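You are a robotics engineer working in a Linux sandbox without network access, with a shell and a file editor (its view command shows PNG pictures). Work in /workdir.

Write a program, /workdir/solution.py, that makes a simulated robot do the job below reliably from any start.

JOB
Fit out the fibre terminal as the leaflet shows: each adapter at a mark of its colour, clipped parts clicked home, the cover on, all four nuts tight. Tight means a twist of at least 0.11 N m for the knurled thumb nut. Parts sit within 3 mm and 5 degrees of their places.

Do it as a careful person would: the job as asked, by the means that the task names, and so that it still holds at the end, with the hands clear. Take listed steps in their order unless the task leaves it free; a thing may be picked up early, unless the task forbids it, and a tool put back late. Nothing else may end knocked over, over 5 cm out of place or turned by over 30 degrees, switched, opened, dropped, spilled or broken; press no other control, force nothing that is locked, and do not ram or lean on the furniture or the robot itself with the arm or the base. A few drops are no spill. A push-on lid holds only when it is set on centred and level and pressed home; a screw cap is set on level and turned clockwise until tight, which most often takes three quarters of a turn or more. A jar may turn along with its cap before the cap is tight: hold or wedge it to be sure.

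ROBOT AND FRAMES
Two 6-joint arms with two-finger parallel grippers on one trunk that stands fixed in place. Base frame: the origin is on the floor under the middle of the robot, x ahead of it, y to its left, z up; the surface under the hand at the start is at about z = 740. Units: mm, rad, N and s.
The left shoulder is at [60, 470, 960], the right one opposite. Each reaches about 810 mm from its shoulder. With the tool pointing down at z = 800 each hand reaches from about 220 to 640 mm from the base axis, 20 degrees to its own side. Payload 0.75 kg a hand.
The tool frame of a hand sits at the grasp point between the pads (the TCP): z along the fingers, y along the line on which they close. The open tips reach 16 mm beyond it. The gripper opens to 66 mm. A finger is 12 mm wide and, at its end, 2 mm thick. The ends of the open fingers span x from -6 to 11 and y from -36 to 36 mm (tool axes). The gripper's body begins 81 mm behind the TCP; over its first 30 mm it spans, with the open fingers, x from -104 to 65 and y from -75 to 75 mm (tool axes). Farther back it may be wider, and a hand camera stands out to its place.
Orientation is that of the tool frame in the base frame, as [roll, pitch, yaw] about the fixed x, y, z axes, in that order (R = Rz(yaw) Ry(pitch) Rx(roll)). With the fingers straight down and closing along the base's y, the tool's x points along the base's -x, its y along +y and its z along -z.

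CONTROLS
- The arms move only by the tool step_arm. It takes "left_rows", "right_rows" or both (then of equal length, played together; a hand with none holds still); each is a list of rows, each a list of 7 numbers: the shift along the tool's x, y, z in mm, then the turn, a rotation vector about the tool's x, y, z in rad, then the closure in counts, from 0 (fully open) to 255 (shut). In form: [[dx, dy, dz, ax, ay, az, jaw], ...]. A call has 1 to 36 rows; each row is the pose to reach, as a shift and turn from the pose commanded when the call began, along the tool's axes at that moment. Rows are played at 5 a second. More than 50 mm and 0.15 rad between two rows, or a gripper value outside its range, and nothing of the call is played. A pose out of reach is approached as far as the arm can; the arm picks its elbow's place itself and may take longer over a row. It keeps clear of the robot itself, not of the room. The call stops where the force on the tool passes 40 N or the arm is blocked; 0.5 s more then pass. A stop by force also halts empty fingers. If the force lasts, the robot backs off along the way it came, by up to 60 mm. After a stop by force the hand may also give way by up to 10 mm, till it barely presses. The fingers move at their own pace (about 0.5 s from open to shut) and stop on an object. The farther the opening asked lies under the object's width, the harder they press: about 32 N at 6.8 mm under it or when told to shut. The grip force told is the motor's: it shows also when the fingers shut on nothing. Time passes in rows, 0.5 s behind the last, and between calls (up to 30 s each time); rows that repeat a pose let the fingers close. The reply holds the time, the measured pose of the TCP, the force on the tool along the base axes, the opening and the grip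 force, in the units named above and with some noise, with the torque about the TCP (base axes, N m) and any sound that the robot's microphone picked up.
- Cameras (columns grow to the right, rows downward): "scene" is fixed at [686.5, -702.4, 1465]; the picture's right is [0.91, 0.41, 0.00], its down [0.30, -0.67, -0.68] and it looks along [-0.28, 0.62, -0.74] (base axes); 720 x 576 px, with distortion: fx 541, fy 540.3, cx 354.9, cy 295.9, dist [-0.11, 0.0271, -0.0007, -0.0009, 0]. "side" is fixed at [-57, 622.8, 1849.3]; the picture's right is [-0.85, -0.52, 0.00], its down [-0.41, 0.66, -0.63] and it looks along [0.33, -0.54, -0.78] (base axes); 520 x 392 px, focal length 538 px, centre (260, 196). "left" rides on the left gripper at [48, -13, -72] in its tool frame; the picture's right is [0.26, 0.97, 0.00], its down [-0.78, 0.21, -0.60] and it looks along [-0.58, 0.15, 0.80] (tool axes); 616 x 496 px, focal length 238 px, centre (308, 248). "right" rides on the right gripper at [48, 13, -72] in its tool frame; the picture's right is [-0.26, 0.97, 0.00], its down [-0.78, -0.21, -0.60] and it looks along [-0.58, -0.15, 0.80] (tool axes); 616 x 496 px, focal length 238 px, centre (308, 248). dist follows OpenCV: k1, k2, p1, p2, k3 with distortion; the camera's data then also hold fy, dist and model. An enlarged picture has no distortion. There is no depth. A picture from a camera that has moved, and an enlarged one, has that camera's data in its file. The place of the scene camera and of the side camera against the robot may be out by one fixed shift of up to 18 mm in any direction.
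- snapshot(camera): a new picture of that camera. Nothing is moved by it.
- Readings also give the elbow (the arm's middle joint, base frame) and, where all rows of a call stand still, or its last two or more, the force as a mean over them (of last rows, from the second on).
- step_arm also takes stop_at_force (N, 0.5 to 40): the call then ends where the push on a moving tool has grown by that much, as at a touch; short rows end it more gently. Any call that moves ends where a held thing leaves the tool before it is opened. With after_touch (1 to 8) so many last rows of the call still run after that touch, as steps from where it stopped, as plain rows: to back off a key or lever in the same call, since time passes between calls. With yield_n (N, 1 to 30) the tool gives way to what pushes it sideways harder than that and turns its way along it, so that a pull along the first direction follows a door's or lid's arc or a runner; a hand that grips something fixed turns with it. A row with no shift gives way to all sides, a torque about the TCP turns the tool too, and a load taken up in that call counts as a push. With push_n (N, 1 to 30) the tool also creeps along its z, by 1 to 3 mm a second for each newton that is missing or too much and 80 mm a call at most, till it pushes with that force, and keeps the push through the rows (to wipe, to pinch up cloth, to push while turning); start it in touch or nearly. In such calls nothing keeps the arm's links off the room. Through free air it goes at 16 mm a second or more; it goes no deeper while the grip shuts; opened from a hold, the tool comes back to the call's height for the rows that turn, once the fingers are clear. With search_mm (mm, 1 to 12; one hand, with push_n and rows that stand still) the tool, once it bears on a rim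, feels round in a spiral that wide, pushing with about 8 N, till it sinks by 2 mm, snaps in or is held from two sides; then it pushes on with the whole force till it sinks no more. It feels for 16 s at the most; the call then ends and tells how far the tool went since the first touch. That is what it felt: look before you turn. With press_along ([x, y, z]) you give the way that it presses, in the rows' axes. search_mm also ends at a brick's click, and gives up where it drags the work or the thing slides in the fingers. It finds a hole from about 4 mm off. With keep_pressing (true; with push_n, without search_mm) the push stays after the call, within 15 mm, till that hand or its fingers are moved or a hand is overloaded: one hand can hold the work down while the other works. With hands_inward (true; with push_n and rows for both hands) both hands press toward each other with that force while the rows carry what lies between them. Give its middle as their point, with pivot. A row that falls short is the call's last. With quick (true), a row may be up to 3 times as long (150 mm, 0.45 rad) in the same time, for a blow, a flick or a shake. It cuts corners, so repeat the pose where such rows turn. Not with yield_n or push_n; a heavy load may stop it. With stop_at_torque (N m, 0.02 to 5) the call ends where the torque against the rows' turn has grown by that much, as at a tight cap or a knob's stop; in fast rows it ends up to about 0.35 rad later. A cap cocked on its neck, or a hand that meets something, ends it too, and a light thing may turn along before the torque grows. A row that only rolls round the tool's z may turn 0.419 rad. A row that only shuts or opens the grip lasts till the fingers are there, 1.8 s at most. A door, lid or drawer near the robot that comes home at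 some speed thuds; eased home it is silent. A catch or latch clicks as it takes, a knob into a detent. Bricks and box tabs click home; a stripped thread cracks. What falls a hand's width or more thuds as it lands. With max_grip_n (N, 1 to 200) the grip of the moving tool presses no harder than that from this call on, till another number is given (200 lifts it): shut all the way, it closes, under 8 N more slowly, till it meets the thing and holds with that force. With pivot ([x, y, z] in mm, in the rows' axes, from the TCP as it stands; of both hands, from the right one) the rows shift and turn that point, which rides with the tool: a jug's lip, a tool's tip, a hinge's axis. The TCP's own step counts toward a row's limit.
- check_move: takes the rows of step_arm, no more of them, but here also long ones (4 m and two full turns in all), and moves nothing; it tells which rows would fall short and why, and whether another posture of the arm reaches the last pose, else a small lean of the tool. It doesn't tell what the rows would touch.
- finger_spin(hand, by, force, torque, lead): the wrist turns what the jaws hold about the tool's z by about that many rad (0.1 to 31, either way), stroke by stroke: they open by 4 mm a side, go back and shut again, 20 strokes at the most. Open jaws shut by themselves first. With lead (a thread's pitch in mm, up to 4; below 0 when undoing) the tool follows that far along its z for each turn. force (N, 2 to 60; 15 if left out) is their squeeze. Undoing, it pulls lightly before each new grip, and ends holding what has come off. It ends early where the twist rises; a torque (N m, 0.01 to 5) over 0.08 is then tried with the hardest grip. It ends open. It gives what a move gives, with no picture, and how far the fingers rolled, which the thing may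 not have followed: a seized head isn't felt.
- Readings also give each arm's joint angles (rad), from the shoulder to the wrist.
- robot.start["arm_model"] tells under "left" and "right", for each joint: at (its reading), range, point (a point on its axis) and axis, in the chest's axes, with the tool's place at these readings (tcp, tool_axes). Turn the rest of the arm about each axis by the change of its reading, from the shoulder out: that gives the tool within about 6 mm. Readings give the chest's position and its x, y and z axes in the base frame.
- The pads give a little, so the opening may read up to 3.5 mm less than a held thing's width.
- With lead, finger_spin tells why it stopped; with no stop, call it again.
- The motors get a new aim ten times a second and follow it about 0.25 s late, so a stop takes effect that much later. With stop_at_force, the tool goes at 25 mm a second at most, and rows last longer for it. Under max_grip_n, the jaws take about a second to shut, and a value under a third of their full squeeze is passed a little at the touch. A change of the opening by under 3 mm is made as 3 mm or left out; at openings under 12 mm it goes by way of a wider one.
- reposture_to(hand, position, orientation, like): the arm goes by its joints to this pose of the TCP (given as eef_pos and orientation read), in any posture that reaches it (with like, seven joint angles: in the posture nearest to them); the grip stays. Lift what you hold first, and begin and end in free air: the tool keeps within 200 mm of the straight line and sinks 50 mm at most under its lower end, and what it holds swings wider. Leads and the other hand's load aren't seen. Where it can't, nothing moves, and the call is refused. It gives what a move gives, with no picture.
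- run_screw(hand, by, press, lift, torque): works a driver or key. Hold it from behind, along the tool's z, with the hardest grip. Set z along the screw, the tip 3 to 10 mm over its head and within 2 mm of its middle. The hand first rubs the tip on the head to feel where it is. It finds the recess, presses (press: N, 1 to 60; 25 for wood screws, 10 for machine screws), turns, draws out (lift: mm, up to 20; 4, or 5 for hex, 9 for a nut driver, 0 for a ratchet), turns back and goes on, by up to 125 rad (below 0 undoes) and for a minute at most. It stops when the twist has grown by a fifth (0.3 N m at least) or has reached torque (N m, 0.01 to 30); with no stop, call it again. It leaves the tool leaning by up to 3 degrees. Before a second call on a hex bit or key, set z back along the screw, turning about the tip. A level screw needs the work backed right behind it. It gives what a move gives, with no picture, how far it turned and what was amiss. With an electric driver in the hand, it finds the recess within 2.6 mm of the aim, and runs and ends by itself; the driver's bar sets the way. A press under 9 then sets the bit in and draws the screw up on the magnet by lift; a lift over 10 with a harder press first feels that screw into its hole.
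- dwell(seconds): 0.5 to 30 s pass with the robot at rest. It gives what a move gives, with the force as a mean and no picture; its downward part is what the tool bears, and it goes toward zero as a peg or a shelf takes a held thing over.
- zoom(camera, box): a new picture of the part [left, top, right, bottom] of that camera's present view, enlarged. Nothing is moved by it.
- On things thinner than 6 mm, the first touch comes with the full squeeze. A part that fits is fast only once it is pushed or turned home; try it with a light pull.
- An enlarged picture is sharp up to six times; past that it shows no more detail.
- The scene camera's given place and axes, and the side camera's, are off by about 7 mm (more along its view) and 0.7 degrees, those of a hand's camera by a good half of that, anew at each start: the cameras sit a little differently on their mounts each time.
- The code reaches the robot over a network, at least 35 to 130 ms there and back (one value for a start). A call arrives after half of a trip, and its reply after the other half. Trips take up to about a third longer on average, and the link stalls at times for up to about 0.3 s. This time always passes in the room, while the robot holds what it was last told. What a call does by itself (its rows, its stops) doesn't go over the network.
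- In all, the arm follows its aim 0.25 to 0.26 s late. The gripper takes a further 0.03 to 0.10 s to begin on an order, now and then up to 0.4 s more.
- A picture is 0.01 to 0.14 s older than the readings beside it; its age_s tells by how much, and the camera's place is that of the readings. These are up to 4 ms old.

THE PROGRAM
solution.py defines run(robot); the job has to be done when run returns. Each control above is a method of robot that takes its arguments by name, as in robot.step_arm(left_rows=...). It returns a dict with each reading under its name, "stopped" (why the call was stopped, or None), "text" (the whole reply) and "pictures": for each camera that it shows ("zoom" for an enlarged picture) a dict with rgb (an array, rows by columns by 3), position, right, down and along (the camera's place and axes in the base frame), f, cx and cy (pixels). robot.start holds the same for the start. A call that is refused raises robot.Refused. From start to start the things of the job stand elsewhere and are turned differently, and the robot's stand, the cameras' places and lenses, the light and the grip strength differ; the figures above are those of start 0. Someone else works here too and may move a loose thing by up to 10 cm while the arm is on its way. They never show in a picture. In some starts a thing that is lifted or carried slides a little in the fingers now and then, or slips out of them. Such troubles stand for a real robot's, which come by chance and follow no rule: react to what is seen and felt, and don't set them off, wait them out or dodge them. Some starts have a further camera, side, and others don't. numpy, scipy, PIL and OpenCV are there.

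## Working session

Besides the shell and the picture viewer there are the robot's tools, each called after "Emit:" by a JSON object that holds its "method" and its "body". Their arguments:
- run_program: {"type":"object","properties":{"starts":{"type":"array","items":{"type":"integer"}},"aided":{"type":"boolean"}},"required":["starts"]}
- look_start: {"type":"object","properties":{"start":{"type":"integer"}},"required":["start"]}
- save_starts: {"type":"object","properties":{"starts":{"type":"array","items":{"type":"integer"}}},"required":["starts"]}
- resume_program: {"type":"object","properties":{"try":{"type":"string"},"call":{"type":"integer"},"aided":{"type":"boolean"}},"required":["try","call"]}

Start 0 reads:
time_s: 0.0
left_eef_pos: [343.4, 80.2, 973.1]
left_orientation: [3.122, -0.012, 3.138]
left_contact_force: [-0.5, -0.1, 0.1]
left_torque: [-0.02, -0.01, -0.04]
left_opening: 65.9
left_gripper_force: 0.1
left_joint angles: [0.942, 0.466, 0.0, 1.201, 0.0, 1.499, 0.937]
left_elbow: [170.9, 317.9, 1201.0]
right_eef_pos: [419.8, -323.2, 1068.7]
right_orientation: [-3.134, -0.019, -3.14]
right_contact_force: [0.7, -0.1, -0.1]
right_torque: [0.01, 0.01, -0.07]
right_opening: 65.9
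right_gripper_force: 0.0
right_joint angles: [0.387, 0.113, 0.0, 1.401, 0.002, 1.648, 0.386]
right_elbow: [146.0, -434.9, 1250.9]
chest position: [-0.2, -0.1, 960.0]
chest axes: [[1.0, 0.0, 0.0], [0.0, 1.0, 0.0], [0.0, 0.0, 1.0]]
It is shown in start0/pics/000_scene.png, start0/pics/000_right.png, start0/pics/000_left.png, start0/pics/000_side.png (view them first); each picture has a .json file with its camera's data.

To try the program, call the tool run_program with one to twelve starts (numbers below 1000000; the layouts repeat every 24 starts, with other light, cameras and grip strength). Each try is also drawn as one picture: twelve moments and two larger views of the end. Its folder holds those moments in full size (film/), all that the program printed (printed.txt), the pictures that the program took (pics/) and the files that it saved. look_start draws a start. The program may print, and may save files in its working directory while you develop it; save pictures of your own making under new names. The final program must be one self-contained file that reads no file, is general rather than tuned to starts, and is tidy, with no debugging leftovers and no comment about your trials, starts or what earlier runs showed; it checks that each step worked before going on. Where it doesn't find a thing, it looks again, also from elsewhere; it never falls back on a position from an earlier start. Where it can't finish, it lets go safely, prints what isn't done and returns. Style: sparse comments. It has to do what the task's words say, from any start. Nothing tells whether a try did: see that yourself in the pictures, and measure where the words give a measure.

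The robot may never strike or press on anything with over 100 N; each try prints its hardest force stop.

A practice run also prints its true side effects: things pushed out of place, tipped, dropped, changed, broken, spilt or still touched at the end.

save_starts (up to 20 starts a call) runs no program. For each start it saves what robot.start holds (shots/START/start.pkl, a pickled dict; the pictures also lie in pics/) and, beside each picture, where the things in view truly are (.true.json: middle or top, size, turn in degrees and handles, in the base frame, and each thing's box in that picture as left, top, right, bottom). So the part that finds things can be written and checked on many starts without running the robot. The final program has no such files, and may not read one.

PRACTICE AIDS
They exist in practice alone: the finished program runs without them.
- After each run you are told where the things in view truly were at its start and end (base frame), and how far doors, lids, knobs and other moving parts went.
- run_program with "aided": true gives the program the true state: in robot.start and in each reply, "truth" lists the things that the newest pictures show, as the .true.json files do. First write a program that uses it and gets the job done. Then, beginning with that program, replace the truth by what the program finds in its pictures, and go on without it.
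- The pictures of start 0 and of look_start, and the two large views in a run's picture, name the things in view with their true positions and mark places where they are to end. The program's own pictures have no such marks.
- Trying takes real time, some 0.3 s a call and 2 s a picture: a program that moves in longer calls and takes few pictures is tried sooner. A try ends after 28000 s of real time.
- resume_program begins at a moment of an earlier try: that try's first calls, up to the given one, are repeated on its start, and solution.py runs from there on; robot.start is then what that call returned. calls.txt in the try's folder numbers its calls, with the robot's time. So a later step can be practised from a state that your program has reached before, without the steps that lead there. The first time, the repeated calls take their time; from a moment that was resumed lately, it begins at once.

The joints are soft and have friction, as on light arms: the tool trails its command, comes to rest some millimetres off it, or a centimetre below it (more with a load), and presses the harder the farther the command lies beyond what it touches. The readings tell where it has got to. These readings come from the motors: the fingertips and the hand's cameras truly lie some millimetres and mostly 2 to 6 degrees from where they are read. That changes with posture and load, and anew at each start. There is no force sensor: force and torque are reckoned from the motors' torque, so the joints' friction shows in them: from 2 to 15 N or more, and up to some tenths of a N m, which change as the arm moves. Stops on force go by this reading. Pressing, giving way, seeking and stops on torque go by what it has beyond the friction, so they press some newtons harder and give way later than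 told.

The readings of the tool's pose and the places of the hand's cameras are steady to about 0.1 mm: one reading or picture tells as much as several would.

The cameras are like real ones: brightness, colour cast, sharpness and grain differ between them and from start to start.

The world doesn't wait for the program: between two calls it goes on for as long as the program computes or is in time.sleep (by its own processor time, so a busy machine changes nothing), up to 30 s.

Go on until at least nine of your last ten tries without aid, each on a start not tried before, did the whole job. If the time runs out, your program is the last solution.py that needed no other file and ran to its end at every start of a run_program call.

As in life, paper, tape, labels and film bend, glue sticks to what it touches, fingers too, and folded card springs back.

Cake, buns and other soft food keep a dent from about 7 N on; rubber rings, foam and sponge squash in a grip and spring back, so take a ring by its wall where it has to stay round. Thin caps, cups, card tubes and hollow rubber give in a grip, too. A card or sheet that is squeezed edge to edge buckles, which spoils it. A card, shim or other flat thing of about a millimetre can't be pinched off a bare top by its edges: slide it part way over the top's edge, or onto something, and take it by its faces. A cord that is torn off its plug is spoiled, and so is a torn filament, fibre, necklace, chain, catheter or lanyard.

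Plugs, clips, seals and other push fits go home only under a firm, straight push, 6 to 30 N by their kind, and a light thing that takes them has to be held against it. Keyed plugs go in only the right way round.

```bash
cd /workdir; ls -laR . | head -50; cat start0/pics/*.json; nproc; free -g; python3 -V
```

```text
.:
total 16
drwxr-xr-x  4 agent agent 4096 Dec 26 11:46 .
drwxr-xr-x 22 root  root  4096 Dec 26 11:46 ..
drwxr-xr-x  2 agent agent 4096 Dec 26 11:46 pics
drwxr-xr-x  3 agent agent 4096 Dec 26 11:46 start0

./pics:
total 8
drwxr-xr-x 2 agent agent 4096 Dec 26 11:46 .
drwxr-xr-x 4 agent agent 4096 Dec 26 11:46 ..

./start0:
total 12
drwxr-xr-x 3 agent agent 4096 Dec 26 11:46 .
drwxr-xr-x 4 agent agent 4096 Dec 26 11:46 ..
drwxr-xr-x 2 agent agent 4096 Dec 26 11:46 pics

./start0/pics:
total 1768
drwxr-xr-x 2 agent agent   4096 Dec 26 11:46 .
drwxr-xr-x 3 agent agent   4096 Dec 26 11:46 ..
-rw-r--r-- 1 agent agent    195 Jan  1  1970 000_left.json
-rw-r--r-- 1 agent agent 445653 Jan  1  1970 000_left.png
-rw-r--r-- 1 agent agent    196 Jan  1  1970 000_right.json
-rw-r--r-- 1 agent agent 428175 Jan  1  1970 000_right.png
-rw-r--r-- 1 agent agent    273 Jan  1  1970 000_scene.json
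-rw-r--r-- 1 agent agent 589641 Jan  1  1970 000_scene.png
-rw-r--r-- 1 agent agent    196 Jan  1  1970 000_side.json
-rw-r--r-- 1 agent agent 315967 Jan  1  1970 000_side.png
{"position": [295.6, 65.4, 1045.6], "right": [-0.2526, 0.9673, 0.0221], "down": [0.7842, 0.1912, 0.5903], "along": [0.5668, 0.1663, -0.8069], "f": 237.9, "cx": 308.0, "cy": 248.0, "age_s": 0.128}{"position": [372.4, -309.9, 1142.0], "right": [0.2536, 0.9673, -0.0108], "down": [0.7873, -0.2, 0.5834], "along": [0.5621, -0.1564, -0.8121], "f": 237.9, "cx": 308.0, "cy": 248.0, "age_s": 0.114}{"position": [686.5, -702.4, 1465.0], "right": [0.9118, 0.4105, 0.0], "down": [0.3024, -0.6717, -0.6763], "along": [-0.2776, 0.6166, -0.7367], "f": 541.0, "cx": 354.9, "cy": 295.9, "fy": 540.3, "dist": [-0.11, 0.0271, -0.0007, -0.0009, 0], "model": "radial", "age_s": 0.14}{"position": [-57.0, 622.8, 1849.3], "right": [-0.8511, -0.5249, 0.0], "down": [-0.4074, 0.6605, -0.6307], "along": [0.3311, -0.5368, -0.776], "f": 538.5, "cx": 260.0, "cy": 196.0, "age_s": 0.118}2
               total        used        free      shared  buff/cache   available
Mem:               3           0           3           0           0           3
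Swap:              0           0           0
Python 3.13.15
```

View /workdir/start0/pics/000_scene.png

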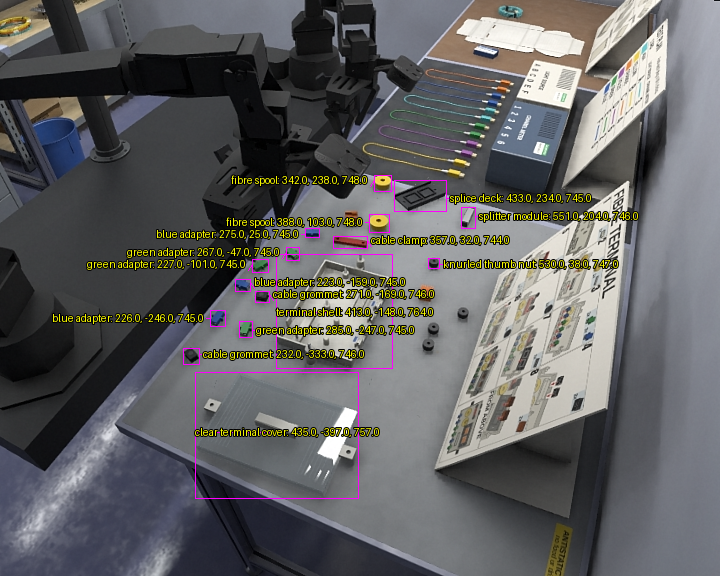

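View /workdir/start0/pics/000_right.png

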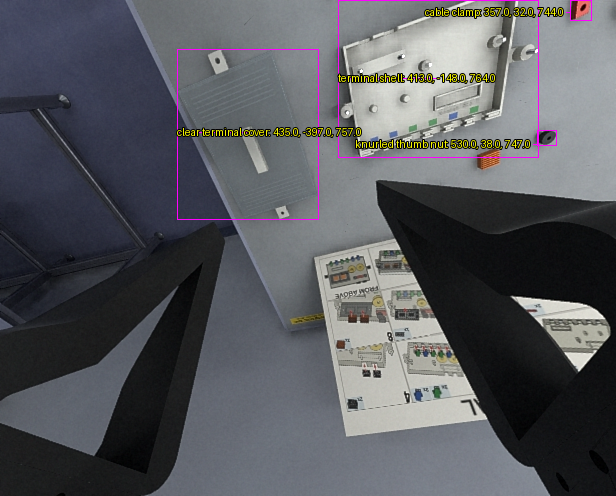

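View /workdir/start0/pics/000_left.png

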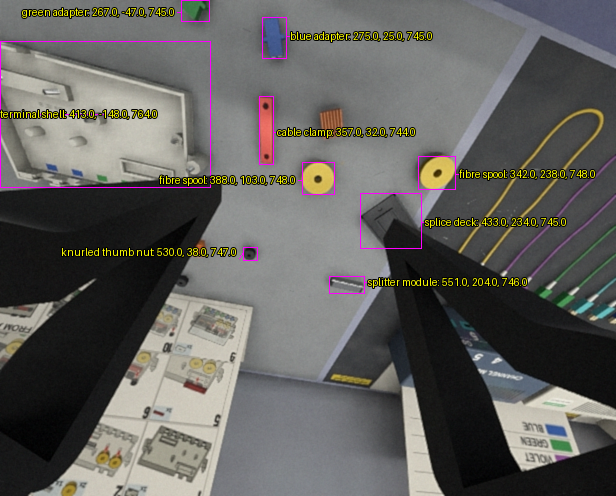

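View /workdir/start0/pics/000_side.png

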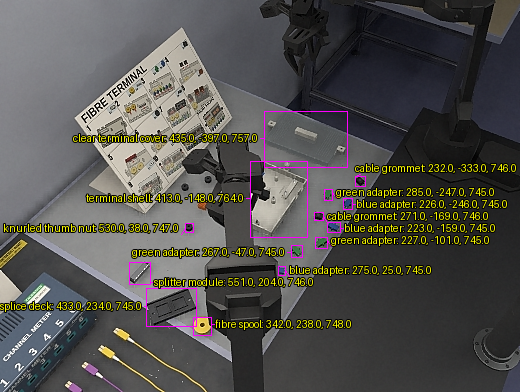

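Emit:
{"method": "save_starts", "body": {"starts": [0,1,2,3,4,5,6,7,8,9,10,11,12,13,14,15,16,17,18,19]}}

```text
shots/0: start.pkl, pics/000_scene.true.json, pics/000_right.true.json, pics/000_left.true.json, pics/000_side.true.json
shots/1: start.pkl, pics/000_scene.true.json, pics/000_right.true.json, pics/000_left.true.json, pics/000_side.true.json
shots/2: start.pkl, pics/000_scene.true.json, pics/000_right.true.json, pics/000_left.true.json, pics/000_side.true.json
shots/3: start.pkl, pics/000_scene.true.json, pics/000_right.true.json, pics/000_left.true.json, pics/000_side.true.json
shots/4: start.pkl, pics/000_scene.true.json, pics/000_right.true.json, pics/000_left.true.json, pics/000_side.true.json
shots/5: start.pkl, pics/000_scene.true.json, pics/000_right.true.json, pics/000_left.true.json, pics/000_side.true.json
shots/6: start.pkl, pics/000_scene.true.json, pics/000_right.true.json, pics/000_left.true.json, pics/000_side.true.json
shots/7: start.pkl, pics/000_scene.true.json, pics/000_right.true.json, pics/000_left.true.json, pics/000_side.true.json
shots/8: start.pkl, pics/000_scene.true.json, pics/000_right.true.json, pics/000_left.true.json, pics/000_side.true.json
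shots/9: start.pkl, pics/000_scene.true.json, pics/000_right.true.json, pics/000_left.true.json, pics/000_side.true.json
shots/10: start.pkl, pics/000_scene.true.json, pics/000_right.true.json, pics/000_left.true.json, pics/000_side.true.json
shots/11: start.pkl, pics/000_scene.true.json, pics/000_right.true.json, pics/000_left.true.json, pics/000_side.true.json
shots/12: start.pkl, pics/000_scene.true.json, pics/000_right.true.json, pics/000_left.true.json, pics/000_side.true.json
shots/13: start.pkl, pics/000_scene.true.json, pics/000_right.true.json, pics/000_left.true.json, pics/000_side.true.json
shots/14: start.pkl, pics/000_scene.true.json, pics/000_right.true.json, pics/000_left.true.json, pics/000_side.true.json
shots/15: start.pkl, pics/000_scene.true.json, pics/000_right.true.json, pics/000_left.true.json, pics/000_side.true.json
shots/16: start.pkl, pics/000_scene.true.json, pics/000_right.true.json, pics/000_left.true.json, pics/000_side.true.json
shots/17: start.pkl, pics/000_scene.true.json, pics/000_right.true.json, pics/000_left.true.json, pics/000_side.true.json
shots/18: start.pkl, pics/000_scene.true.json, pics/000_right.true.json, pics/000_left.true.json, pics/000_side.true.json
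shots/19: start.pkl, pics/000_scene.true.json, pics/000_right.true.json, pics/000_left.true.json, pics/000_side.true.json
```

```bash
cd /workdir; cat > solution.py <<'E'
import numpy as np
from PIL import Image
def run(robot):
    s=robot.start
    print({k:(v if k!='pictures' else list(v)) for k,v in s.items()})
    for n,(cam,box) in enumerate([('side',[60,20,250,210]),('side',[70,50,170,150]),('side',[130,20,240,130]),('side',[90,110,190,210]),('side',[150,80,250,180]),('scene',[430,180,640,520]),('scene',[260,240,410,380])]):
        r=robot.zoom(camera=cam,box=box)
        print(r['text'])
        p=r['pictures']['zoom']
        print({k:(v if k!='rgb' else v.shape) for k,v in p.items()})
E
```

```text
(no output)
```

Emit:
{"method": "run_program", "body": {"starts": [0], "aided": true}}

```text
start 0: the program ran to its end; ended at 1 s after 7 calls; force stops 0; side effects: none; picture: runs/002_start0/film.png
truly, at the start (base frame, mm): terminal shell middle [413.0, -148.0, 764.0], turned 92.0 degrees; cable clamp middle [357.0, 32.0, 744.0], turned -169.0 degrees; splice deck middle [433.0, 234.0, 745.0], turned 56.0 degrees; clear terminal cover middle [435.0, -397.0, 757.0], turned 4.0 degrees; blue adapter middle [275.0, 25.0, 745.0], turned -67.0 degrees; blue adapter middle [223.0, -159.0, 745.0], turned -90.0 degrees; green adapter middle [267.0, -47.0, 745.0], turned 66.0 degrees; green adapter middle [285.0, -247.0, 745.0], turned -165.0 degrees; blue adapter middle [226.0, -246.0, 745.0], turned 3.0 degrees; green adapter middle [227.0, -101.0, 745.0], turned 157.0 degrees; cable grommet middle [232.0, -333.0, 746.0], turned 157.0 degrees; cable grommet middle [271.0, -169.0, 746.0], turned -168.0 degrees; fibre spool middle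 [388.0, 103.0, 748.0], turned 22.0 degrees; fibre spool middle [342.0, 238.0, 748.0], turned 108.0 degrees; splitter module middle [551.0, 204.0, 746.0], turned -90.0 degrees; knurled thumb nut middle [530.0, 38.0, 747.0], turned 30.0 degrees
truly, at the end (base frame, mm): terminal shell middle [413.0, -148.0, 764.0], turned 92.0 degrees; cable clamp middle [357.0, 32.0, 744.0], turned -169.0 degrees; splice deck middle [433.0, 234.0, 745.0], turned 56.0 degrees; clear terminal cover middle [435.0, -397.0, 757.0], turned 4.0 degrees; blue adapter middle [275.0, 25.0, 745.0], turned -67.0 degrees; blue adapter middle [223.0, -159.0, 745.0], turned -90.0 degrees; green adapter middle [267.0, -47.0, 745.0], turned 66.0 degrees; green adapter middle [285.0, -247.0, 745.0], turned -165.0 degrees; blue adapter middle [226.0, -246.0, 745.0], turned 3.0 degrees; green adapter middle [227.0, -101.0, 745.0], turned 157.0 degrees; cable grommet middle [232.0, -333.0, 746.0], turned 157.0 degrees; cable grommet middle [271.0, -169.0, 746.0], turned -168.0 degrees; fibre spool middle [388.0, 103.0, 748.0], turned 22.0 degrees; fibre spool middle [342.0, 238.0, 748.0], turned 108.0 degrees; splitter module middle [551.0, 204.0, 746.0], turned -90.0 degrees; knurled thumb nut middle [530.0, 38.0, 747.0], turned 30.0 degrees
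 [421.3, -322.4, 203.7]], 'axis': [[0.0, 0.0, 1.0], [-0.378, 0.9258, 0.0], [0.0, 0.0, 0.0], [-0.378, 0.9258, 0.0], [0.9243, 0.3774, 0.0566], [-0.378, 0.9258, 0.0009], [-0.0191, -0.0068, -0.9998]], 'slides': [False, False, False, False, False, False, False], 'tcp': [419.6, -323.0, 108.7], 'tool_axes': [[-0.9998, -0.0015, 0.0183], [-0.0017, 1.0, -0.0068], [-0.0183, -0.0068, -0.9998]]}}}
2.06 times; it has an f, cx and cy of its own
{'position': array([ -57. ,  622.8, 1849.3]), 'right': array([-0.8511, -0.5249,  0.    ]), 'down': array([-0.4074,  0.6605, -0.6307]), 'along': array([ 0.3311, -0.5368, -0.776 ]), 'f': 1111.0, 'cx': 476.6, 'cy': 363.1, 'age_s': 0.127, 'rgb': (392, 520, 3)}
3.92 times; it has an f, cx and cy of its own
{'position': array([ -57. ,  622.8, 1849.3]), 'right': array([-0.8511, -0.5249,  0.    ]), 'down': array([-0.4074,  0.6605, -0.6307]), 'along': array([ 0.3311, -0.5368, -0.776 ]), 'f': 2110.9, 'cx': 808.8, 'cy': 572.3, 'age_s': 0.127, 'rgb': (392, 520, 3)}
3.56 times; it has an f, cx and cy of its own
{'position': array([ -57. ,  622.8, 1849.3]), 'right': array([-0.8511, -0.5249,  0.    ]), 'down': array([-0.4074,  0.6605, -0.6307]), 'along': array([ 0.3311, -0.5368, -0.776 ]), 'f': 1919.0, 'cx': 527.3, 'cy': 627.2, 'age_s': 0.117, 'rgb': (392, 520, 3)}
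3.92 times; it has an f, cx and cy of its own
{'position': array([ -57. ,  622.8, 1849.3]), 'right': array([-0.8511, -0.5249,  0.    ]), 'down': array([-0.4074,  0.6605, -0.6307]), 'along': array([ 0.3311, -0.5368, -0.776 ]), 'f': 2110.9, 'cx': 730.4, 'cy': 337.1, 'age_s': 0.127, 'rgb': (392, 520, 3)}
3.92 times; it has an f, cx and cy of its own
{'position': array([ -57. ,  622.8, 1849.3]), 'right': array([-0.8511, -0.5249,  0.    ]), 'down': array([-0.4074,  0.6605, -0.6307]), 'along': array([ 0.3311, -0.5368, -0.776 ]), 'f': 2110.9, 'cx': 495.2, 'cy': 454.7, 'age_s': 0.14, 'rgb': (392, 520, 3)}
1.62 times; it has an f, cx and cy of its own
{'position': array([ 686.5, -702.4, 1465. ]), 'right': array([0.9118, 0.4105, 0.    ]), 'down': array([ 0.3024, -0.6717, -0.6763]), 'along': array([-0.2776,  0.6166, -0.7367]), 'f': 878.0, 'cx': 73.5, 'cy': 195.0, 'age_s': 0.129, 'rgb': (579, 720, 3)}
4.11 times; it has an f, cx and cy of its own
{'position': array([ 686.5, -702.4, 1465. ]), 'right': array([0.9118, 0.4105, 0.    ]), 'down': array([ 0.3024, -0.6717, -0.6763]), 'along': array([-0.2776,  0.6166, -0.7367]), 'f': 2221.3, 'cx': 442.0, 'cy': 230.6, 'age_s': 0.139, 'rgb': (579, 720, 3)}
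```

```bash
cd /workdir; ls -R runs | head -60; cat runs/002_start0/printed.txt | head -c 14000; cat shots/0/pics/000_scene.true.json
```

```text
runs:
002_start0

runs/002_start0:
calls.txt
film
film.png
pics
printed.txt
solution.py

runs/002_start0/film:
00_0s.png
01_0s.png
02_0s.png
03_0s.png
04_0s.png
05_0s.png
06_1s.png
07_1s.png
08_1s.png
09_1s.png
10_1s.png
11_1s.png

runs/002_start0/pics:
000_left.json
000_left.png
000_right.json
000_right.png
000_scene.json
000_scene.png
000_side.json
000_side.png
001_zoom.json
001_zoom.png
002_zoom.json
002_zoom.png
003_zoom.json
003_zoom.png
004_zoom.json
004_zoom.png
005_zoom.json
005_zoom.png
006_zoom.json
006_zoom.png
007_zoom.json
007_zoom.png
{'stopped': None, 'text': 'time_s: 0.0\nleft_eef_pos: [343.4, 80.2, 973.1]\nleft_orientation: [3.122, -0.012, 3.138]\nleft_contact_force: [-0.5, -0.1, 0.1]\nleft_torque: [-0.02, -0.01, -0.04]\nleft_opening: 65.9\nleft_gripper_force: 0.1\nleft_joint angles: [0.942, 0.466, 0.0, 1.201, 0.0, 1.499, 0.937]\nleft_elbow: [170.9, 317.9, 1201.0]\nright_eef_pos: [419.8, -323.2, 1068.7]\nright_orientation: [-3.134, -0.019, -3.14]\nright_contact_force: [0.7, -0.1, -0.1]\nright_torque: [0.01, 0.01, -0.07]\nright_opening: 65.9\nright_gripper_force: 0.0\nright_joint angles: [0.387, 0.113, 0.0, 1.401, 0.002, 1.648, 0.386]\nright_elbow: [146.0, -434.9, 1250.9]\nchest position: [-0.2, -0.1, 960.0]\nchest axes: [[1.0, 0.0, 0.0], [0.0, 1.0, 0.0], [0.0, 0.0, 1.0]]', 'time_s': 0.0, 'left_eef_pos': [343.4, 80.2, 973.1], 'left_orientation': [3.122, -0.012, 3.138], 'left_contact_force': [-0.5, -0.1, 0.1], 'left_torque': [-0.02, -0.01, -0.04], 'left_opening': 65.9, 'left_gripper_force': 0.1, 'left_joint angles': [0.942, 0.466, 0.0, 1.201, 0.0, 1.499, 0.937], 'left_elbow': [170.9, 317.9, 1201.0], 'right_eef_pos':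 [419.8, -323.2, 1068.7], 'right_orientation': [-3.134, -0.019, -3.14], 'right_contact_force': [0.7, -0.1, -0.1], 'right_torque': [0.01, 0.01, -0.07], 'right_opening': 65.9, 'right_gripper_force': 0.0, 'right_joint angles': [0.387, 0.113, 0.0, 1.401, 0.002, 1.648, 0.386], 'right_elbow': [146.0, -434.9, 1250.9], 'chest position': [-0.2, -0.1, 960.0], 'chest axes': [[1.0, 0.0, 0.0], [0.0, 1.0, 0.0], [0.0, 0.0, 1.0]], 'truth': [{'name': 'terminal shell', 'centre': [413.0, -148.0, 764.0], 'size': [237.0, 136.0, 48.0], 'yaw': 92.0, 'tilt': 0, 'foot_top_z': [740.0, 788.0]}, {'name': 'cable clamp', 'centre': [357.0, 32.0, 744.0], 'size': [68.0, 14.0, 8.0], 'yaw': -169.0, 'tilt': 0, 'foot_top_z': [740.0, 748.0]}, {'name': 'splice deck', 'centre': [433.0, 234.0, 745.0], 'size': [100.0, 54.0, 11.0], 'yaw': 56.0, 'tilt': 0, 'foot_top_z': [740.0, 751.0]}, {'name': 'clear terminal cover', 'centre': [435.0, -397.0, 757.0], 'size': [240.0, 136.0, 34.0], 'yaw': 4.0, 'tilt': 0, 'foot_top_z': [740.0, 774.0]}, {'name': 'blue adapter', 'centre': [275.0, 25.0, 745.0], 'size': [21.0, 27.0, 10.0], 'yaw': -67.0, 'tilt': 0, 'foot_top_z': [740.0, 750.0]}, {'name': 'blue adapter', 'centre': [223.0, -159.0, 745.0], 'size': [21.0, 27.0, 10.0], 'yaw': -90.0, 'tilt': 0, 'foot_top_z': [740.0, 750.0]}, {'name': 'green adapter', 'centre': [267.0, -47.0, 745.0], 'size': [21.0, 27.0, 10.0], 'yaw': 66.0, 'tilt': 0, 'foot_top_z': [740.0, 750.0]}, {'name': 'green adapter', 'centre': [285.0, -247.0, 745.0], 'size': [21.0, 27.0, 10.0], 'yaw': -165.0, 'tilt': 0, 'foot_top_z': [740.0, 750.0]}, {'name': 'blue adapter', 'centre': [226.0, -246.0, 745.0], 'size': [21.0, 27.0, 10.0], 'yaw': 3.0, 'tilt': 0, 'foot_top_z': [740.0, 750.0]}, {'name': 'green adapter', 'centre': [227.0, -101.0, 745.0], 'size': [21.0, 27.0, 10.0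], 'yaw': 157.0, 'tilt': 0, 'foot_top_z': [740.0, 750.0]}, {'name': 'cable grommet', 'centre': [232.0, -333.0, 746.0], 'size': [21.0, 11.0, 15.0], 'yaw': 157.0, 'tilt': 90, 'foot_top_z': [740.0, 751.0]}, {'name': 'cable grommet', 'centre': [271.0, -169.0, 746.0], 'size': [21.0, 11.0, 15.0], 'yaw': -168.0, 'tilt': 90, 'foot_top_z': [740.0, 751.0]}, {'name': 'fibre spool', 'centre': [388.0, 103.0, 748.0], 'size': [39.0, 39.0, 17.0], 'yaw': 22.0, 'tilt': 0, 'foot_top_z': [740.0, 757.0]}, {'name': 'fibre spool', 'centre': [342.0, 238.0, 748.0], 'size': [39.0, 39.0, 17.0], 'yaw': 108.0, 'tilt': 0, 'foot_top_z': [740.0, 757.0]}, {'name': 'splitter module', 'centre': [551.0, 204.0, 746.0], 'size': [56.0, 12.0, 15.0], 'yaw': -90.0, 'tilt': 90, 'foot_top_z': [740.0, 752.0]}, {'name': 'knurled thumb nut', 'centre': [530.0, 38.0, 747.0], 'size': [19.0, 19.0, 14.0], 'yaw': 30.0, 'tilt': 0, 'foot_top_z': [740.0, 754.0]}], 'pictures': ['scene', 'right', 'left', 'side'], 'arm_model': {'left': {'at': [0.94195, 0.46618, 0.0, 1.20026, -0.00017, 1.49837, 0.93742], 'range': [[-3.05433, 3.05433], [-1.81514, 1.22173], [0.0, 0.0], [0.03491, 3.10669], [-3.05433, 3.05433], [-1.8326, 2.19911], [-3.05433, 3.05433]], 'point': [[60.0, 470.0, -48.1], [60.0, 470.0, 0.0], [60.0, 470.0, 0.0], [170.6, 317.9, 241.2], [287.7, 156.9, 222.1], [346.3, 76.4, 212.6], [344.8, 78.4, 107.8]], 'axis': [[0.0, 0.0, -1.0], [0.8087, 0.5882, 0.0], [0.0, 0.0, 0.0], [0.8087, 0.5882, 0.0], [-0.5855, 0.805, 0.0956], [0.8087, 0.5882, 0.0001], [0.0136, -0.0189, 0.9997]], 'slides': [False, False, False, False, False, False, False], 'tcp': [343.6, 80.2, 12.9], 'tool_axes': [[-0.9999, 0.0036, 0.0129], [0.0038, 0.9998, 0.0189], [-0.0128, 0.0189, -0.9997]]}, 'right': {'at': [0.38764, 0.11275, 0.0, 1.40132, 0.00087, 1.64777, 0.38519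], 'range': [[-3.05433, 3.05433], [-1.81514, 1.22173], [0.0, 0.0], [0.03491, 3.10669], [-3.05433, 3.05433], [-1.8326, 2.19911], [-3.05433, 3.05433]], 'point': [[60.0, -470.0, -48.0], [60.0, -470.0, 0.0], [60.0, -470.0, 0.0], [146.0, -434.9, 291.4], [330.9, -359.4, 302.7], [423.3, -321.7, 308.4], [421.3, -322.4, 203.7]], 'axis': [[0.0, 0.0, 1.0], [-0.378, 0.9258, 0.0], [0.0, 0.0, 0.0], [-0.378, 0.9258, 0.0], [0.9243, 0.3774, 0.0566], [-0.378, 0.9258, 0.0009], [-0.0191, -0.0068, -0.9998]], 'slides': [False, False, False, False, False, False, False], 'tcp': [419.6, -323.0, 108.7], 'tool_axes': [[-0.9998, -0.0015, 0.0183], [-0.0017, 1.0, -0.0068], [-0.0183, -0.0068, -0.9998]]}}}
2.06 times; it has an f, cx and cy of its own
{'position': array([ -57. ,  622.8, 1849.3]), 'right': array([-0.8511, -0.5249,  0.    ]), 'down': array([-0.4074,  0.6605, -0.6307]), 'along': array([ 0.3311, -0.5368, -0.776 ]), 'f': 1111.0, 'cx': 476.6, 'cy': 363.1, 'age_s': 0.127, 'rgb': (392, 520, 3)}
3.92 times; it has an f, cx and cy of its own
{'position': array([ -57. ,  622.8, 1849.3]), 'right': array([-0.8511, -0.5249,  0.    ]), 'down': array([-0.4074,  0.6605, -0.6307]), 'along': array([ 0.3311, -0.5368, -0.776 ]), 'f': 2110.9, 'cx': 808.8, 'cy': 572.3, 'age_s': 0.127, 'rgb': (392, 520, 3)}
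3.56 times; it has an f, cx and cy of its own
{'position': array([ -57. ,  622.8, 1849.3]), 'right': array([-0.8511, -0.5249,  0.    ]), 'down': array([-0.4074,  0.6605, -0.6307]), 'along': array([ 0.3311, -0.5368, -0.776 ]), 'f': 1919.0, 'cx': 527.3, 'cy': 627.2, 'age_s': 0.117, 'rgb': (392, 520, 3)}
3.92 times; it has an f, cx and cy of its own
{'position': array([ -57. ,  622.8, 1849.3]), 'right': array([-0.8511, -0.5249,  0.    ]), 'down': array([-0.4074,  0.6605, -0.6307]), 'along': array([ 0.3311, -0.5368, -0.776 ]), 'f': 2110.9, 'cx': 730.4, 'cy': 337.1, 'age_s': 0.127, 'rgb': (392, 520, 3)}
3.92 times; it has an f, cx and cy of its own
{'position': array([ -57. ,  622.8, 1849.3]), 'right': array([-0.8511, -0.5249,  0.    ]), 'down': array([-0.4074,  0.6605, -0.6307]), 'along': array([ 0.3311, -0.5368, -0.776 ]), 'f': 2110.9, 'cx': 495.2, 'cy': 454.7, 'age_s': 0.14, 'rgb': (392, 520, 3)}
1.62 times; it has an f, cx and cy of its own
{'position': array([ 686.5, -702.4, 1465. ]), 'right': array([0.9118, 0.4105, 0.    ]), 'down': array([ 0.3024, -0.6717, -0.6763]), 'along': array([-0.2776,  0.6166, -0.7367]), 'f': 878.0, 'cx': 73.5, 'cy': 195.0, 'age_s': 0.129, 'rgb': (579, 720, 3)}
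4.11 times; it has an f, cx and cy of its own
{'position': array([ 686.5, -702.4, 1465. ]), 'right': array([0.9118, 0.4105, 0.    ]), 'down': array([ 0.3024, -0.6717, -0.6763]), 'along': array([-0.2776,  0.6166, -0.7367]), 'f': 2221.3, 'cx': 442.0, 'cy': 230.6, 'age_s': 0.139, 'rgb': (579, 720, 3)}
{"time_s": 0.0, "things": [{"name": "terminal shell", "centre": [413.0, -148.0, 764.0], "size": [237.0, 136.0, 48.0], "yaw": 92.0, "tilt": 0, "foot_top_z": [740.0, 788.0], "box": [276, 254, 392, 368]}, {"name": "cable clamp", "centre": [357.0, 32.0, 744.0], "size": [68.0, 14.0, 8.0], "yaw": -169.0, "tilt": 0, "foot_top_z": [740.0, 748.0], "box": [333, 236, 367, 248]}, {"name": "splice deck", "centre": [433.0, 234.0, 745.0], "size": [100.0, 54.0, 11.0], "yaw": 56.0, "tilt": 0, "foot_top_z": [740.0, 751.0], "box": [394, 180, 446, 211]}, {"name": "clear terminal cover", "centre": [435.0, -397.0, 757.0], "size": [240.0, 136.0, 34.0], "yaw": 4.0, "tilt": 0, "foot_top_z": [740.0, 774.0], "box": [195, 372, 358, 498]}, {"name": "blue adapter", "centre": [275.0, 25.0, 745.0], "size": [21.0, 27.0, 10.0], "yaw": -67.0, "tilt": 0, "foot_top_z": [740.0, 750.0], "box": [305, 228, 319, 237]}, {"name": "blue adapter", "centre": [223.0, -159.0, 745.0], "size": [21.0, 27.0, 10.0], "yaw": -90.0, "tilt": 0, "foot_top_z": [740.0, 750.0], "box": [235, 279, 250, 291]}, {"name": "green adapter", "centre": [267.0, -47.0, 745.0], "size": [21.0, 27.0, 10.0], "yaw": 66.0, "tilt": 0, "foot_top_z": [740.0, 750.0], "box": [286, 247, 299, 260]}, {"name": "green adapter", "centre": [285.0, -247.0, 745.0], "size": [21.0, 27.0, 10.0], "yaw": -165.0, "tilt": 0, "foot_top_z": [740.0, 750.0], "box": [239, 321, 252, 337]}, {"name": "blue adapter", "centre": [226.0, -246.0, 745.0], "size": [21.0, 27.0, 10.0], "yaw":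 3.0, "tilt": 0, "foot_top_z": [740.0, 750.0], "box": [210, 310, 225, 326]}, {"name": "green adapter", "centre": [227.0, -101.0, 745.0], "size": [21.0, 27.0, 10.0], "yaw": 157.0, "tilt": 0, "foot_top_z": [740.0, 750.0], "box": [252, 259, 268, 272]}, {"name": "cable grommet", "centre": [232.0, -333.0, 746.0], "size": [21.0, 11.0, 15.0], "yaw": 157.0, "tilt": 90, "foot_top_z": [740.0, 751.0], "box": [183, 348, 199, 364]}, {"name": "cable grommet", "centre": [271.0, -169.0, 746.0], "size": [21.0, 11.0, 15.0], "yaw": -168.0, "tilt": 90, "foot_top_z": [740.0, 751.0], "box": [255, 291, 269, 302]}, {"name": "fibre spool", "centre": [388.0, 103.0, 748.0], "size": [39.0, 39.0, 17.0], "yaw": 22.0, "tilt": 0, "foot_top_z": [740.0, 757.0], "box": [369, 214, 389, 232]}, {"name": "fibre spool", "centre": [342.0, 238.0, 748.0], "size": [39.0, 39.0, 17.0], "yaw": 108.0, "tilt": 0, "foot_top_z": [740.0, 757.0], "box": [374, 175, 391, 191]}, {"name": "splitter module", "centre": [551.0, 204.0, 746.0], "size": [56.0, 12.0, 15.0], "yaw": -90.0, "tilt": 90, "foot_top_z": [740.0, 752.0], "box": [461, 207, 475, 228]}, {"name": "knurled thumb nut", "centre": [530.0, 38.0, 747.0], "size": [19.0, 19.0, 14.0], "yaw": 30.0, "tilt": 0, "foot_top_z": [740.0, 754.0], "box": [428, 258, 439, 268]}]}
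```

View /workdir/runs/002_start0/pics/001_zoom.png

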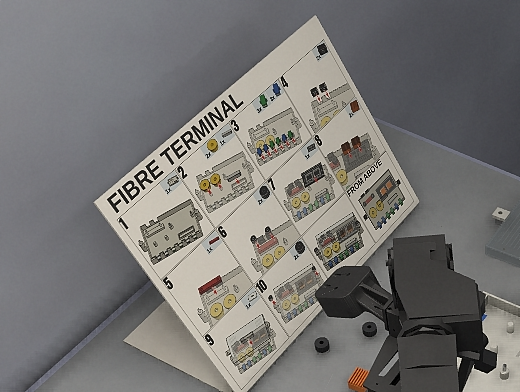

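View /workdir/runs/002_start0/pics/007_zoom.png

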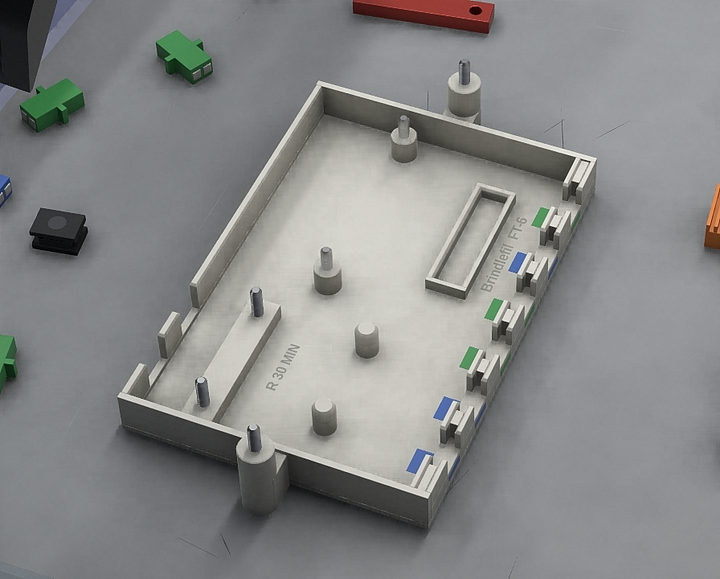

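View /workdir/runs/002_start0/film.png

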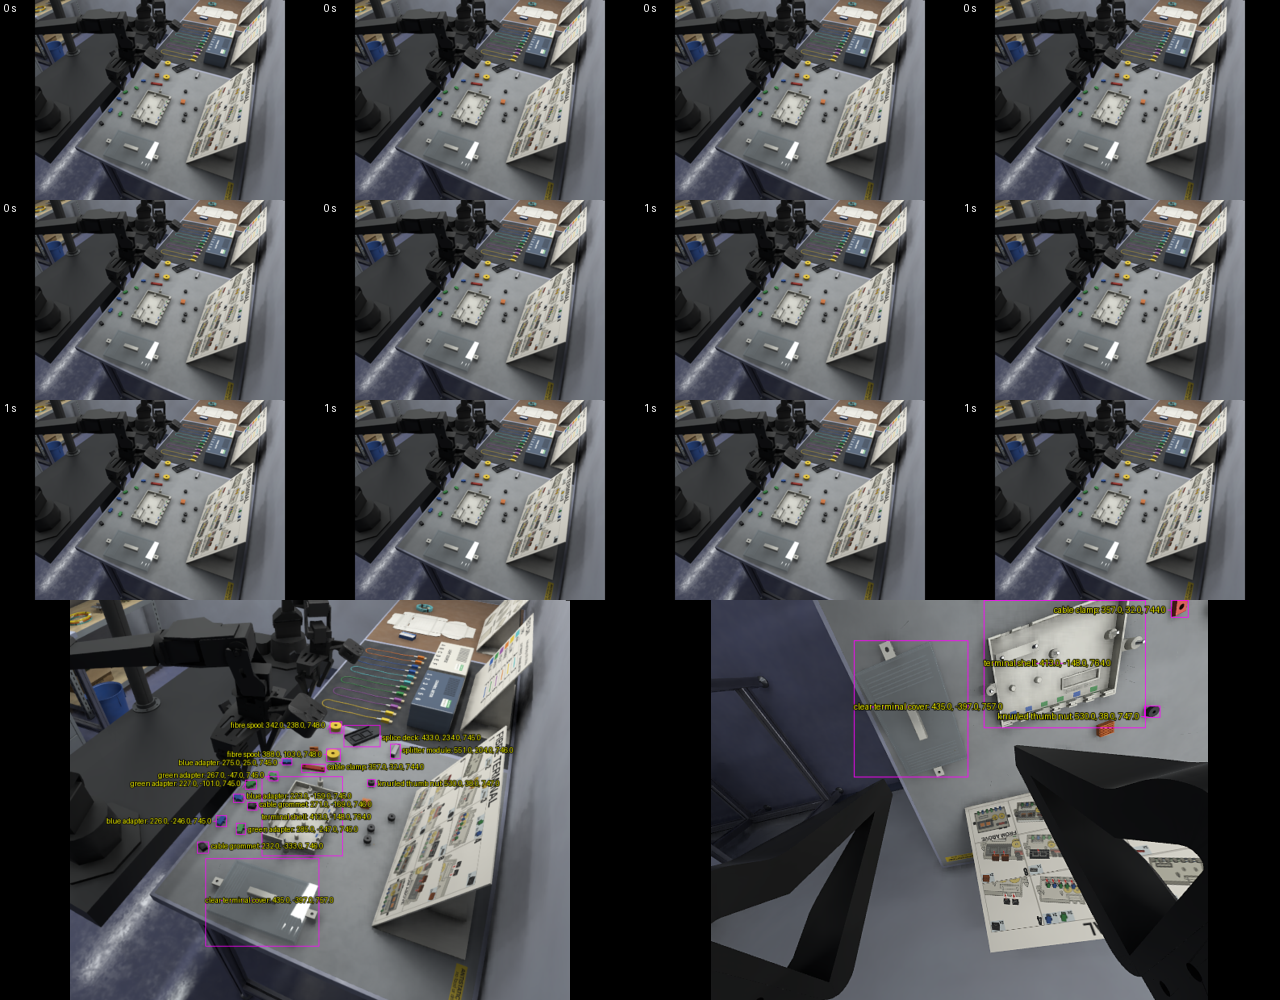

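```bash
cd /workdir; cat > /tmp/a.py <<'E'
import pickle, json, numpy as np, cv2
ims=[]
for i in range(20):
    s=pickle.load(open(f'shots/{i}/start.pkl','rb'))
    t=json.load(open(f'shots/{i}/pics/000_scene.true.json'))['things']
    print(i, list(s['pictures']), s['left_eef_pos'], s['right_eef_pos'], s['chest position'], s['arm_model']['left']['point'][1], s['pictures']['scene']['position'], s['pictures']['scene']['f'],s['pictures']['scene']['rgb'].shape, s['pictures']['left']['f'], s['pictures']['left']['rgb'].shape)
    print('   ', [(x['name'][:9]+x['name'][-2:],x['centre'],x['yaw']) for x in t if x['name'] in('terminal shell','clear terminal cover')], len(t))
    ims.append(cv2.resize(s['pictures']['scene']['rgb'],(480,384)))
for k in range(2):
    a=ims[k*12:k*12+12]
    while len(a)<12:a.append(a[0]*0)
    cv2.imwrite(f'/tmp/m{k}.png',np.vstack([np.hstack(a[r*4:r*4+4]) for r in range(3)])[:,:,::-1])
E
python3 /tmp/a.py; python3 -c "
import cv2,scipy,numpy;print(cv2.__version__,scipy.__version__,numpy.__version__)"; pip list 2>/dev/null
```

```text
0 ['scene', 'right', 'left', 'side'] [343.4, 80.2, 973.1] [419.8, -323.2, 1068.7] [-0.2, -0.1, 960.0] [60.0, 470.0, 0.0] [ 686.5 -702.4 1465. ] 541.0 (576, 720, 3) 237.9 (496, 616, 3)
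    [('terminal ll', [413.0, -148.0, 764.0], 92.0), ('clear terer', [435.0, -397.0, 757.0], 4.0)] 16
1 ['scene', 'right', 'left', 'side'] [394.8, 135.8, 971.5] [399.0, -247.6, 1039.7] [-0.0, -0.0, 960.1] [60.0, 470.0, 0.0] [ 165.9 -810.9 1478.4] 699.5 (576, 720, 3) 237.9 (496, 616, 3)
    [('terminal ll', [454.0, -150.0, 764.0], 94.0), ('clear terer', [539.0, -389.0, 757.0], 5.0)] 16
2 ['scene', 'right', 'left', 'side'] [265.1, 118.4, 1067.3] [326.2, -135.0, 1046.9] [-0.1, -0.1, 960.2] [60.0, 470.0, 0.0] [ 303.6 -783.3 1446.4] 695.1 (576, 720, 3) 237.9 (496, 616, 3)
    [('terminal ll', [460.0, -70.0, 764.0], -90.0), ('clear terer', [509.0, -326.0, 757.0], 10.0)] 16
3 ['scene', 'right', 'left', 'side'] [350.8, 36.1, 1023.0] [428.2, -338.5, 1002.9] [-0.0, -0.0, 960.1] [60.0, 470.0, 0.0] [   -1.9 -1123.7  1583.2] 699.5 (576, 720, 3) 237.9 (496, 616, 3)
    [('terminal ll', [461.0, -176.0, 764.0], -91.0), ('clear terer', [486.0, -431.0, 757.0], 173.0)] 16
4 ['scene', 'right', 'left', 'side'] [311.9, 166.8, 1044.8] [383.7, -161.7, 973.2] [0.1, 0.1, 960.1] [60.0, 470.0, 0.0] [ 155.1  886.4 1666.8] 699.5 (576, 720, 3) 237.9 (496, 616, 3)
    [('terminal ll', [460.0, -70.0, 764.0], -90.0), ('clear terer', [485.0, -301.0, 757.0], -1.0)] 16
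5 ['scene', 'right', 'left', 'side'] [329.9, 127.7, 1012.2] [384.3, -160.3, 981.7] [-0.1, 0.2, 959.8] [60.0, 470.0, 0.0] [ 237.  -721.5 1524.6] 599.6 (576, 720, 3) 237.9 (496, 616, 3)
    [('terminal ll', [410.0, -120.0, 764.0], -90.0), ('clear terer', [400.0, -346.0, 757.0], -1.0)] 16
6 ['scene', 'right', 'left', 'side'] [324.8, 138.8, 987.4] [388.8, -151.3, 976.4] [-0.1, 0.0, 959.9] [60.0, 470.0, 0.0] [ 796.6  261.8 1614.1] 560.8 (576, 720, 3) 237.9 (496, 616, 3)
    [('terminal ll', [437.0, -79.0, 764.0], -92.0), ('clear terer', [464.0, -336.0, 757.0], 179.0)] 16
7 ['scene', 'right', 'left', 'side'] [341.1, 89.9, 968.3] [344.8, -278.3, 1053.5] [0.0, 0.1, 960.1] [60.0, 470.0, 0.0] [ 267.8 -821.9 1370.8] 622.8 (576, 720, 3) 237.9 (496, 616, 3)
    [('terminal ll', [405.0, -105.0, 764.0], -88.0), ('clear terer', [434.0, -345.0, 757.0], 17.0)] 16
8 ['scene', 'right', 'left', 'side'] [344.1, 81.0, 1036.4] [351.3, -225.9, 977.9] [0.1, 0.2, 960.2] [60.0, 470.0, 0.0] [ 264.4 -830.1 1350.4] 669.6 (576, 720, 3) 237.9 (496, 616, 3)
    [('terminal ll', [425.0, -151.0, 764.0], -94.0), ('clear terer', [428.0, -386.0, 757.0], -5.0)] 16
9 ['scene', 'right', 'left', 'side'] [345.9, 70.3, 1012.4] [400.2, -271.5, 1006.8] [-0.0, -0.2, 960.1] [60.0, 470.0, 0.0] [  -49.5 -1141.7  1502.8] 699.5 (576, 720, 3) 237.9 (496, 616, 3)
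    [('terminal ll', [445.0, -156.0, 764.0], -97.0), ('clear terer', [501.0, -425.0, 757.0], -1.0)] 16
10 ['scene', 'right', 'left', 'side'] [340.9, 94.0, 1039.1] [365.4, -202.2, 1043.9] [0.0, -0.0, 960.0] [60.0, 470.0, 0.0] [ 192.8 -749.9 1448.3] 537.9 (576, 720, 3) 237.9 (496, 616, 3)
    [('terminal ll', [410.0, -120.0, 764.0], -90.0), ('clear terer', [375.0, -361.0, 757.0], -8.0)] 16
11 ['scene', 'right', 'left', 'side'] [267.6, 111.3, 1060.7] [262.0, -122.9, 1071.2] [-0.0, -0.2, 960.0] [60.0, 470.0, 0.0] [  67.1 -797.1 1396.3] 694.7 (576, 720, 3) 237.9 (496, 616, 3)
    [('terminal ll', [410.0, -120.0, 764.0], -90.0), ('clear terer', [466.0, -374.0, 757.0], 153.0)] 16
12 ['scene', 'right', 'left', 'side'] [281.1, 70.6, 1045.0] [373.9, -286.8, 1035.8] [0.1, -0.1, 960.0] [60.0, 470.0, 0.0] [ 243.7 -792.9 1515.9] 620.3 (576, 720, 3) 237.9 (496, 616, 3)
    [('terminal ll', [456.0, -166.0, 764.0], -91.0), ('clear terer', [545.0, -408.0, 757.0], -2.0)] 16
13 ['scene', 'right', 'left', 'side'] [432.3, 293.6, 990.5] [277.6, -78.4, 1051.6] [-0.2, -0.2, 960.0] [60.0, 470.0, 0.0] [ 751.1 -413.2 1573.7] 502.5 (576, 720, 3) 237.9 (496, 616, 3)
    [('terminal ll', [410.0, -20.0, 764.0], -90.0), ('clear terer', [456.0, -275.0, 757.0], -4.0)] 16
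14 ['scene', 'right', 'left', 'side'] [276.1, 86.7, 1051.6] [329.5, -125.5, 1027.7] [0.0, 0.0, 959.9] [60.0, 470.0, 0.0] [ 212.7 -782.  1403.5] 531.2 (576, 720, 3) 237.9 (496, 616, 3)
    [('terminal ll', [376.0, -145.0, 764.0], -87.0), ('clear terer', [441.0, -375.0, 757.0], 1.0)] 16
15 ['scene', 'right', 'left', 'side'] [302.7, 185.0, 1077.1] [278.3, -75.6, 948.3] [0.1, -0.1, 960.0] [60.0, 470.0, 0.0] [ 291.3 -672.7 1482.4] 596.8 (576, 720, 3) 237.9 (496, 616, 3)
    [('terminal ll', [451.0, -48.0, 764.0], -89.0), ('clear terer', [398.0, -315.0, 757.0], 0.0)] 16
16 ['scene', 'right', 'left', 'side'] [266.5, 113.3, 1071.5] [318.5, -154.1, 1046.2] [0.1, -0.2, 959.9] [60.0, 470.0, 0.0] [   74.4 -1035.2  1533.7] 699.5 (576, 720, 3) 237.9 (496, 616, 3)
    [('terminal ll', [419.0, -100.0, 764.0], -91.0), ('clear terer', [415.0, -334.0, 757.0], 4.0)] 16
17 ['scene', 'right', 'left', 'side'] [323.2, 144.0, 1004.1] [323.3, -141.8, 1027.8] [0.0, 0.1, 959.9] [60.0, 470.0, 0.0] [ 155.4 -766.5 1431.6] 699.5 (576, 720, 3) 237.9 (496, 616, 3)
    [('terminal ll', [410.0, -120.0, 764.0], -90.0), ('clear terer', [478.0, -384.0, 757.0], -1.0)] 16
18 ['scene', 'right', 'left', 'side'] [399.6, 276.7, 1047.8] [285.4, -30.8, 947.3] [-0.0, 0.2, 959.9] [60.0, 470.0, 0.0] [ 190.4 -696.4 1390.4] 616.9 (576, 720, 3) 237.9 (496, 616, 3)
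    [('terminal ll', [410.0, 30.0, 764.0], -90.0), ('clear terer', [469.0, -238.0, 757.0], -3.0)] 16
19 ['scene', 'right', 'left', 'side'] [400.0, 264.0, 1033.2] [335.3, -109.1, 1019.2] [-0.0, 0.0, 960.0] [60.0, 470.0, 0.0] [  21.7  379.7 1617.6] 621.6 (576, 720, 3) 237.9 (496, 616, 3)
    [('terminal ll', [413.0, -6.0, 764.0], -90.0), ('clear terer', [462.0, -266.0, 757.0], -5.0)] 16
4.12.0 1.16.1 2.3.5
```

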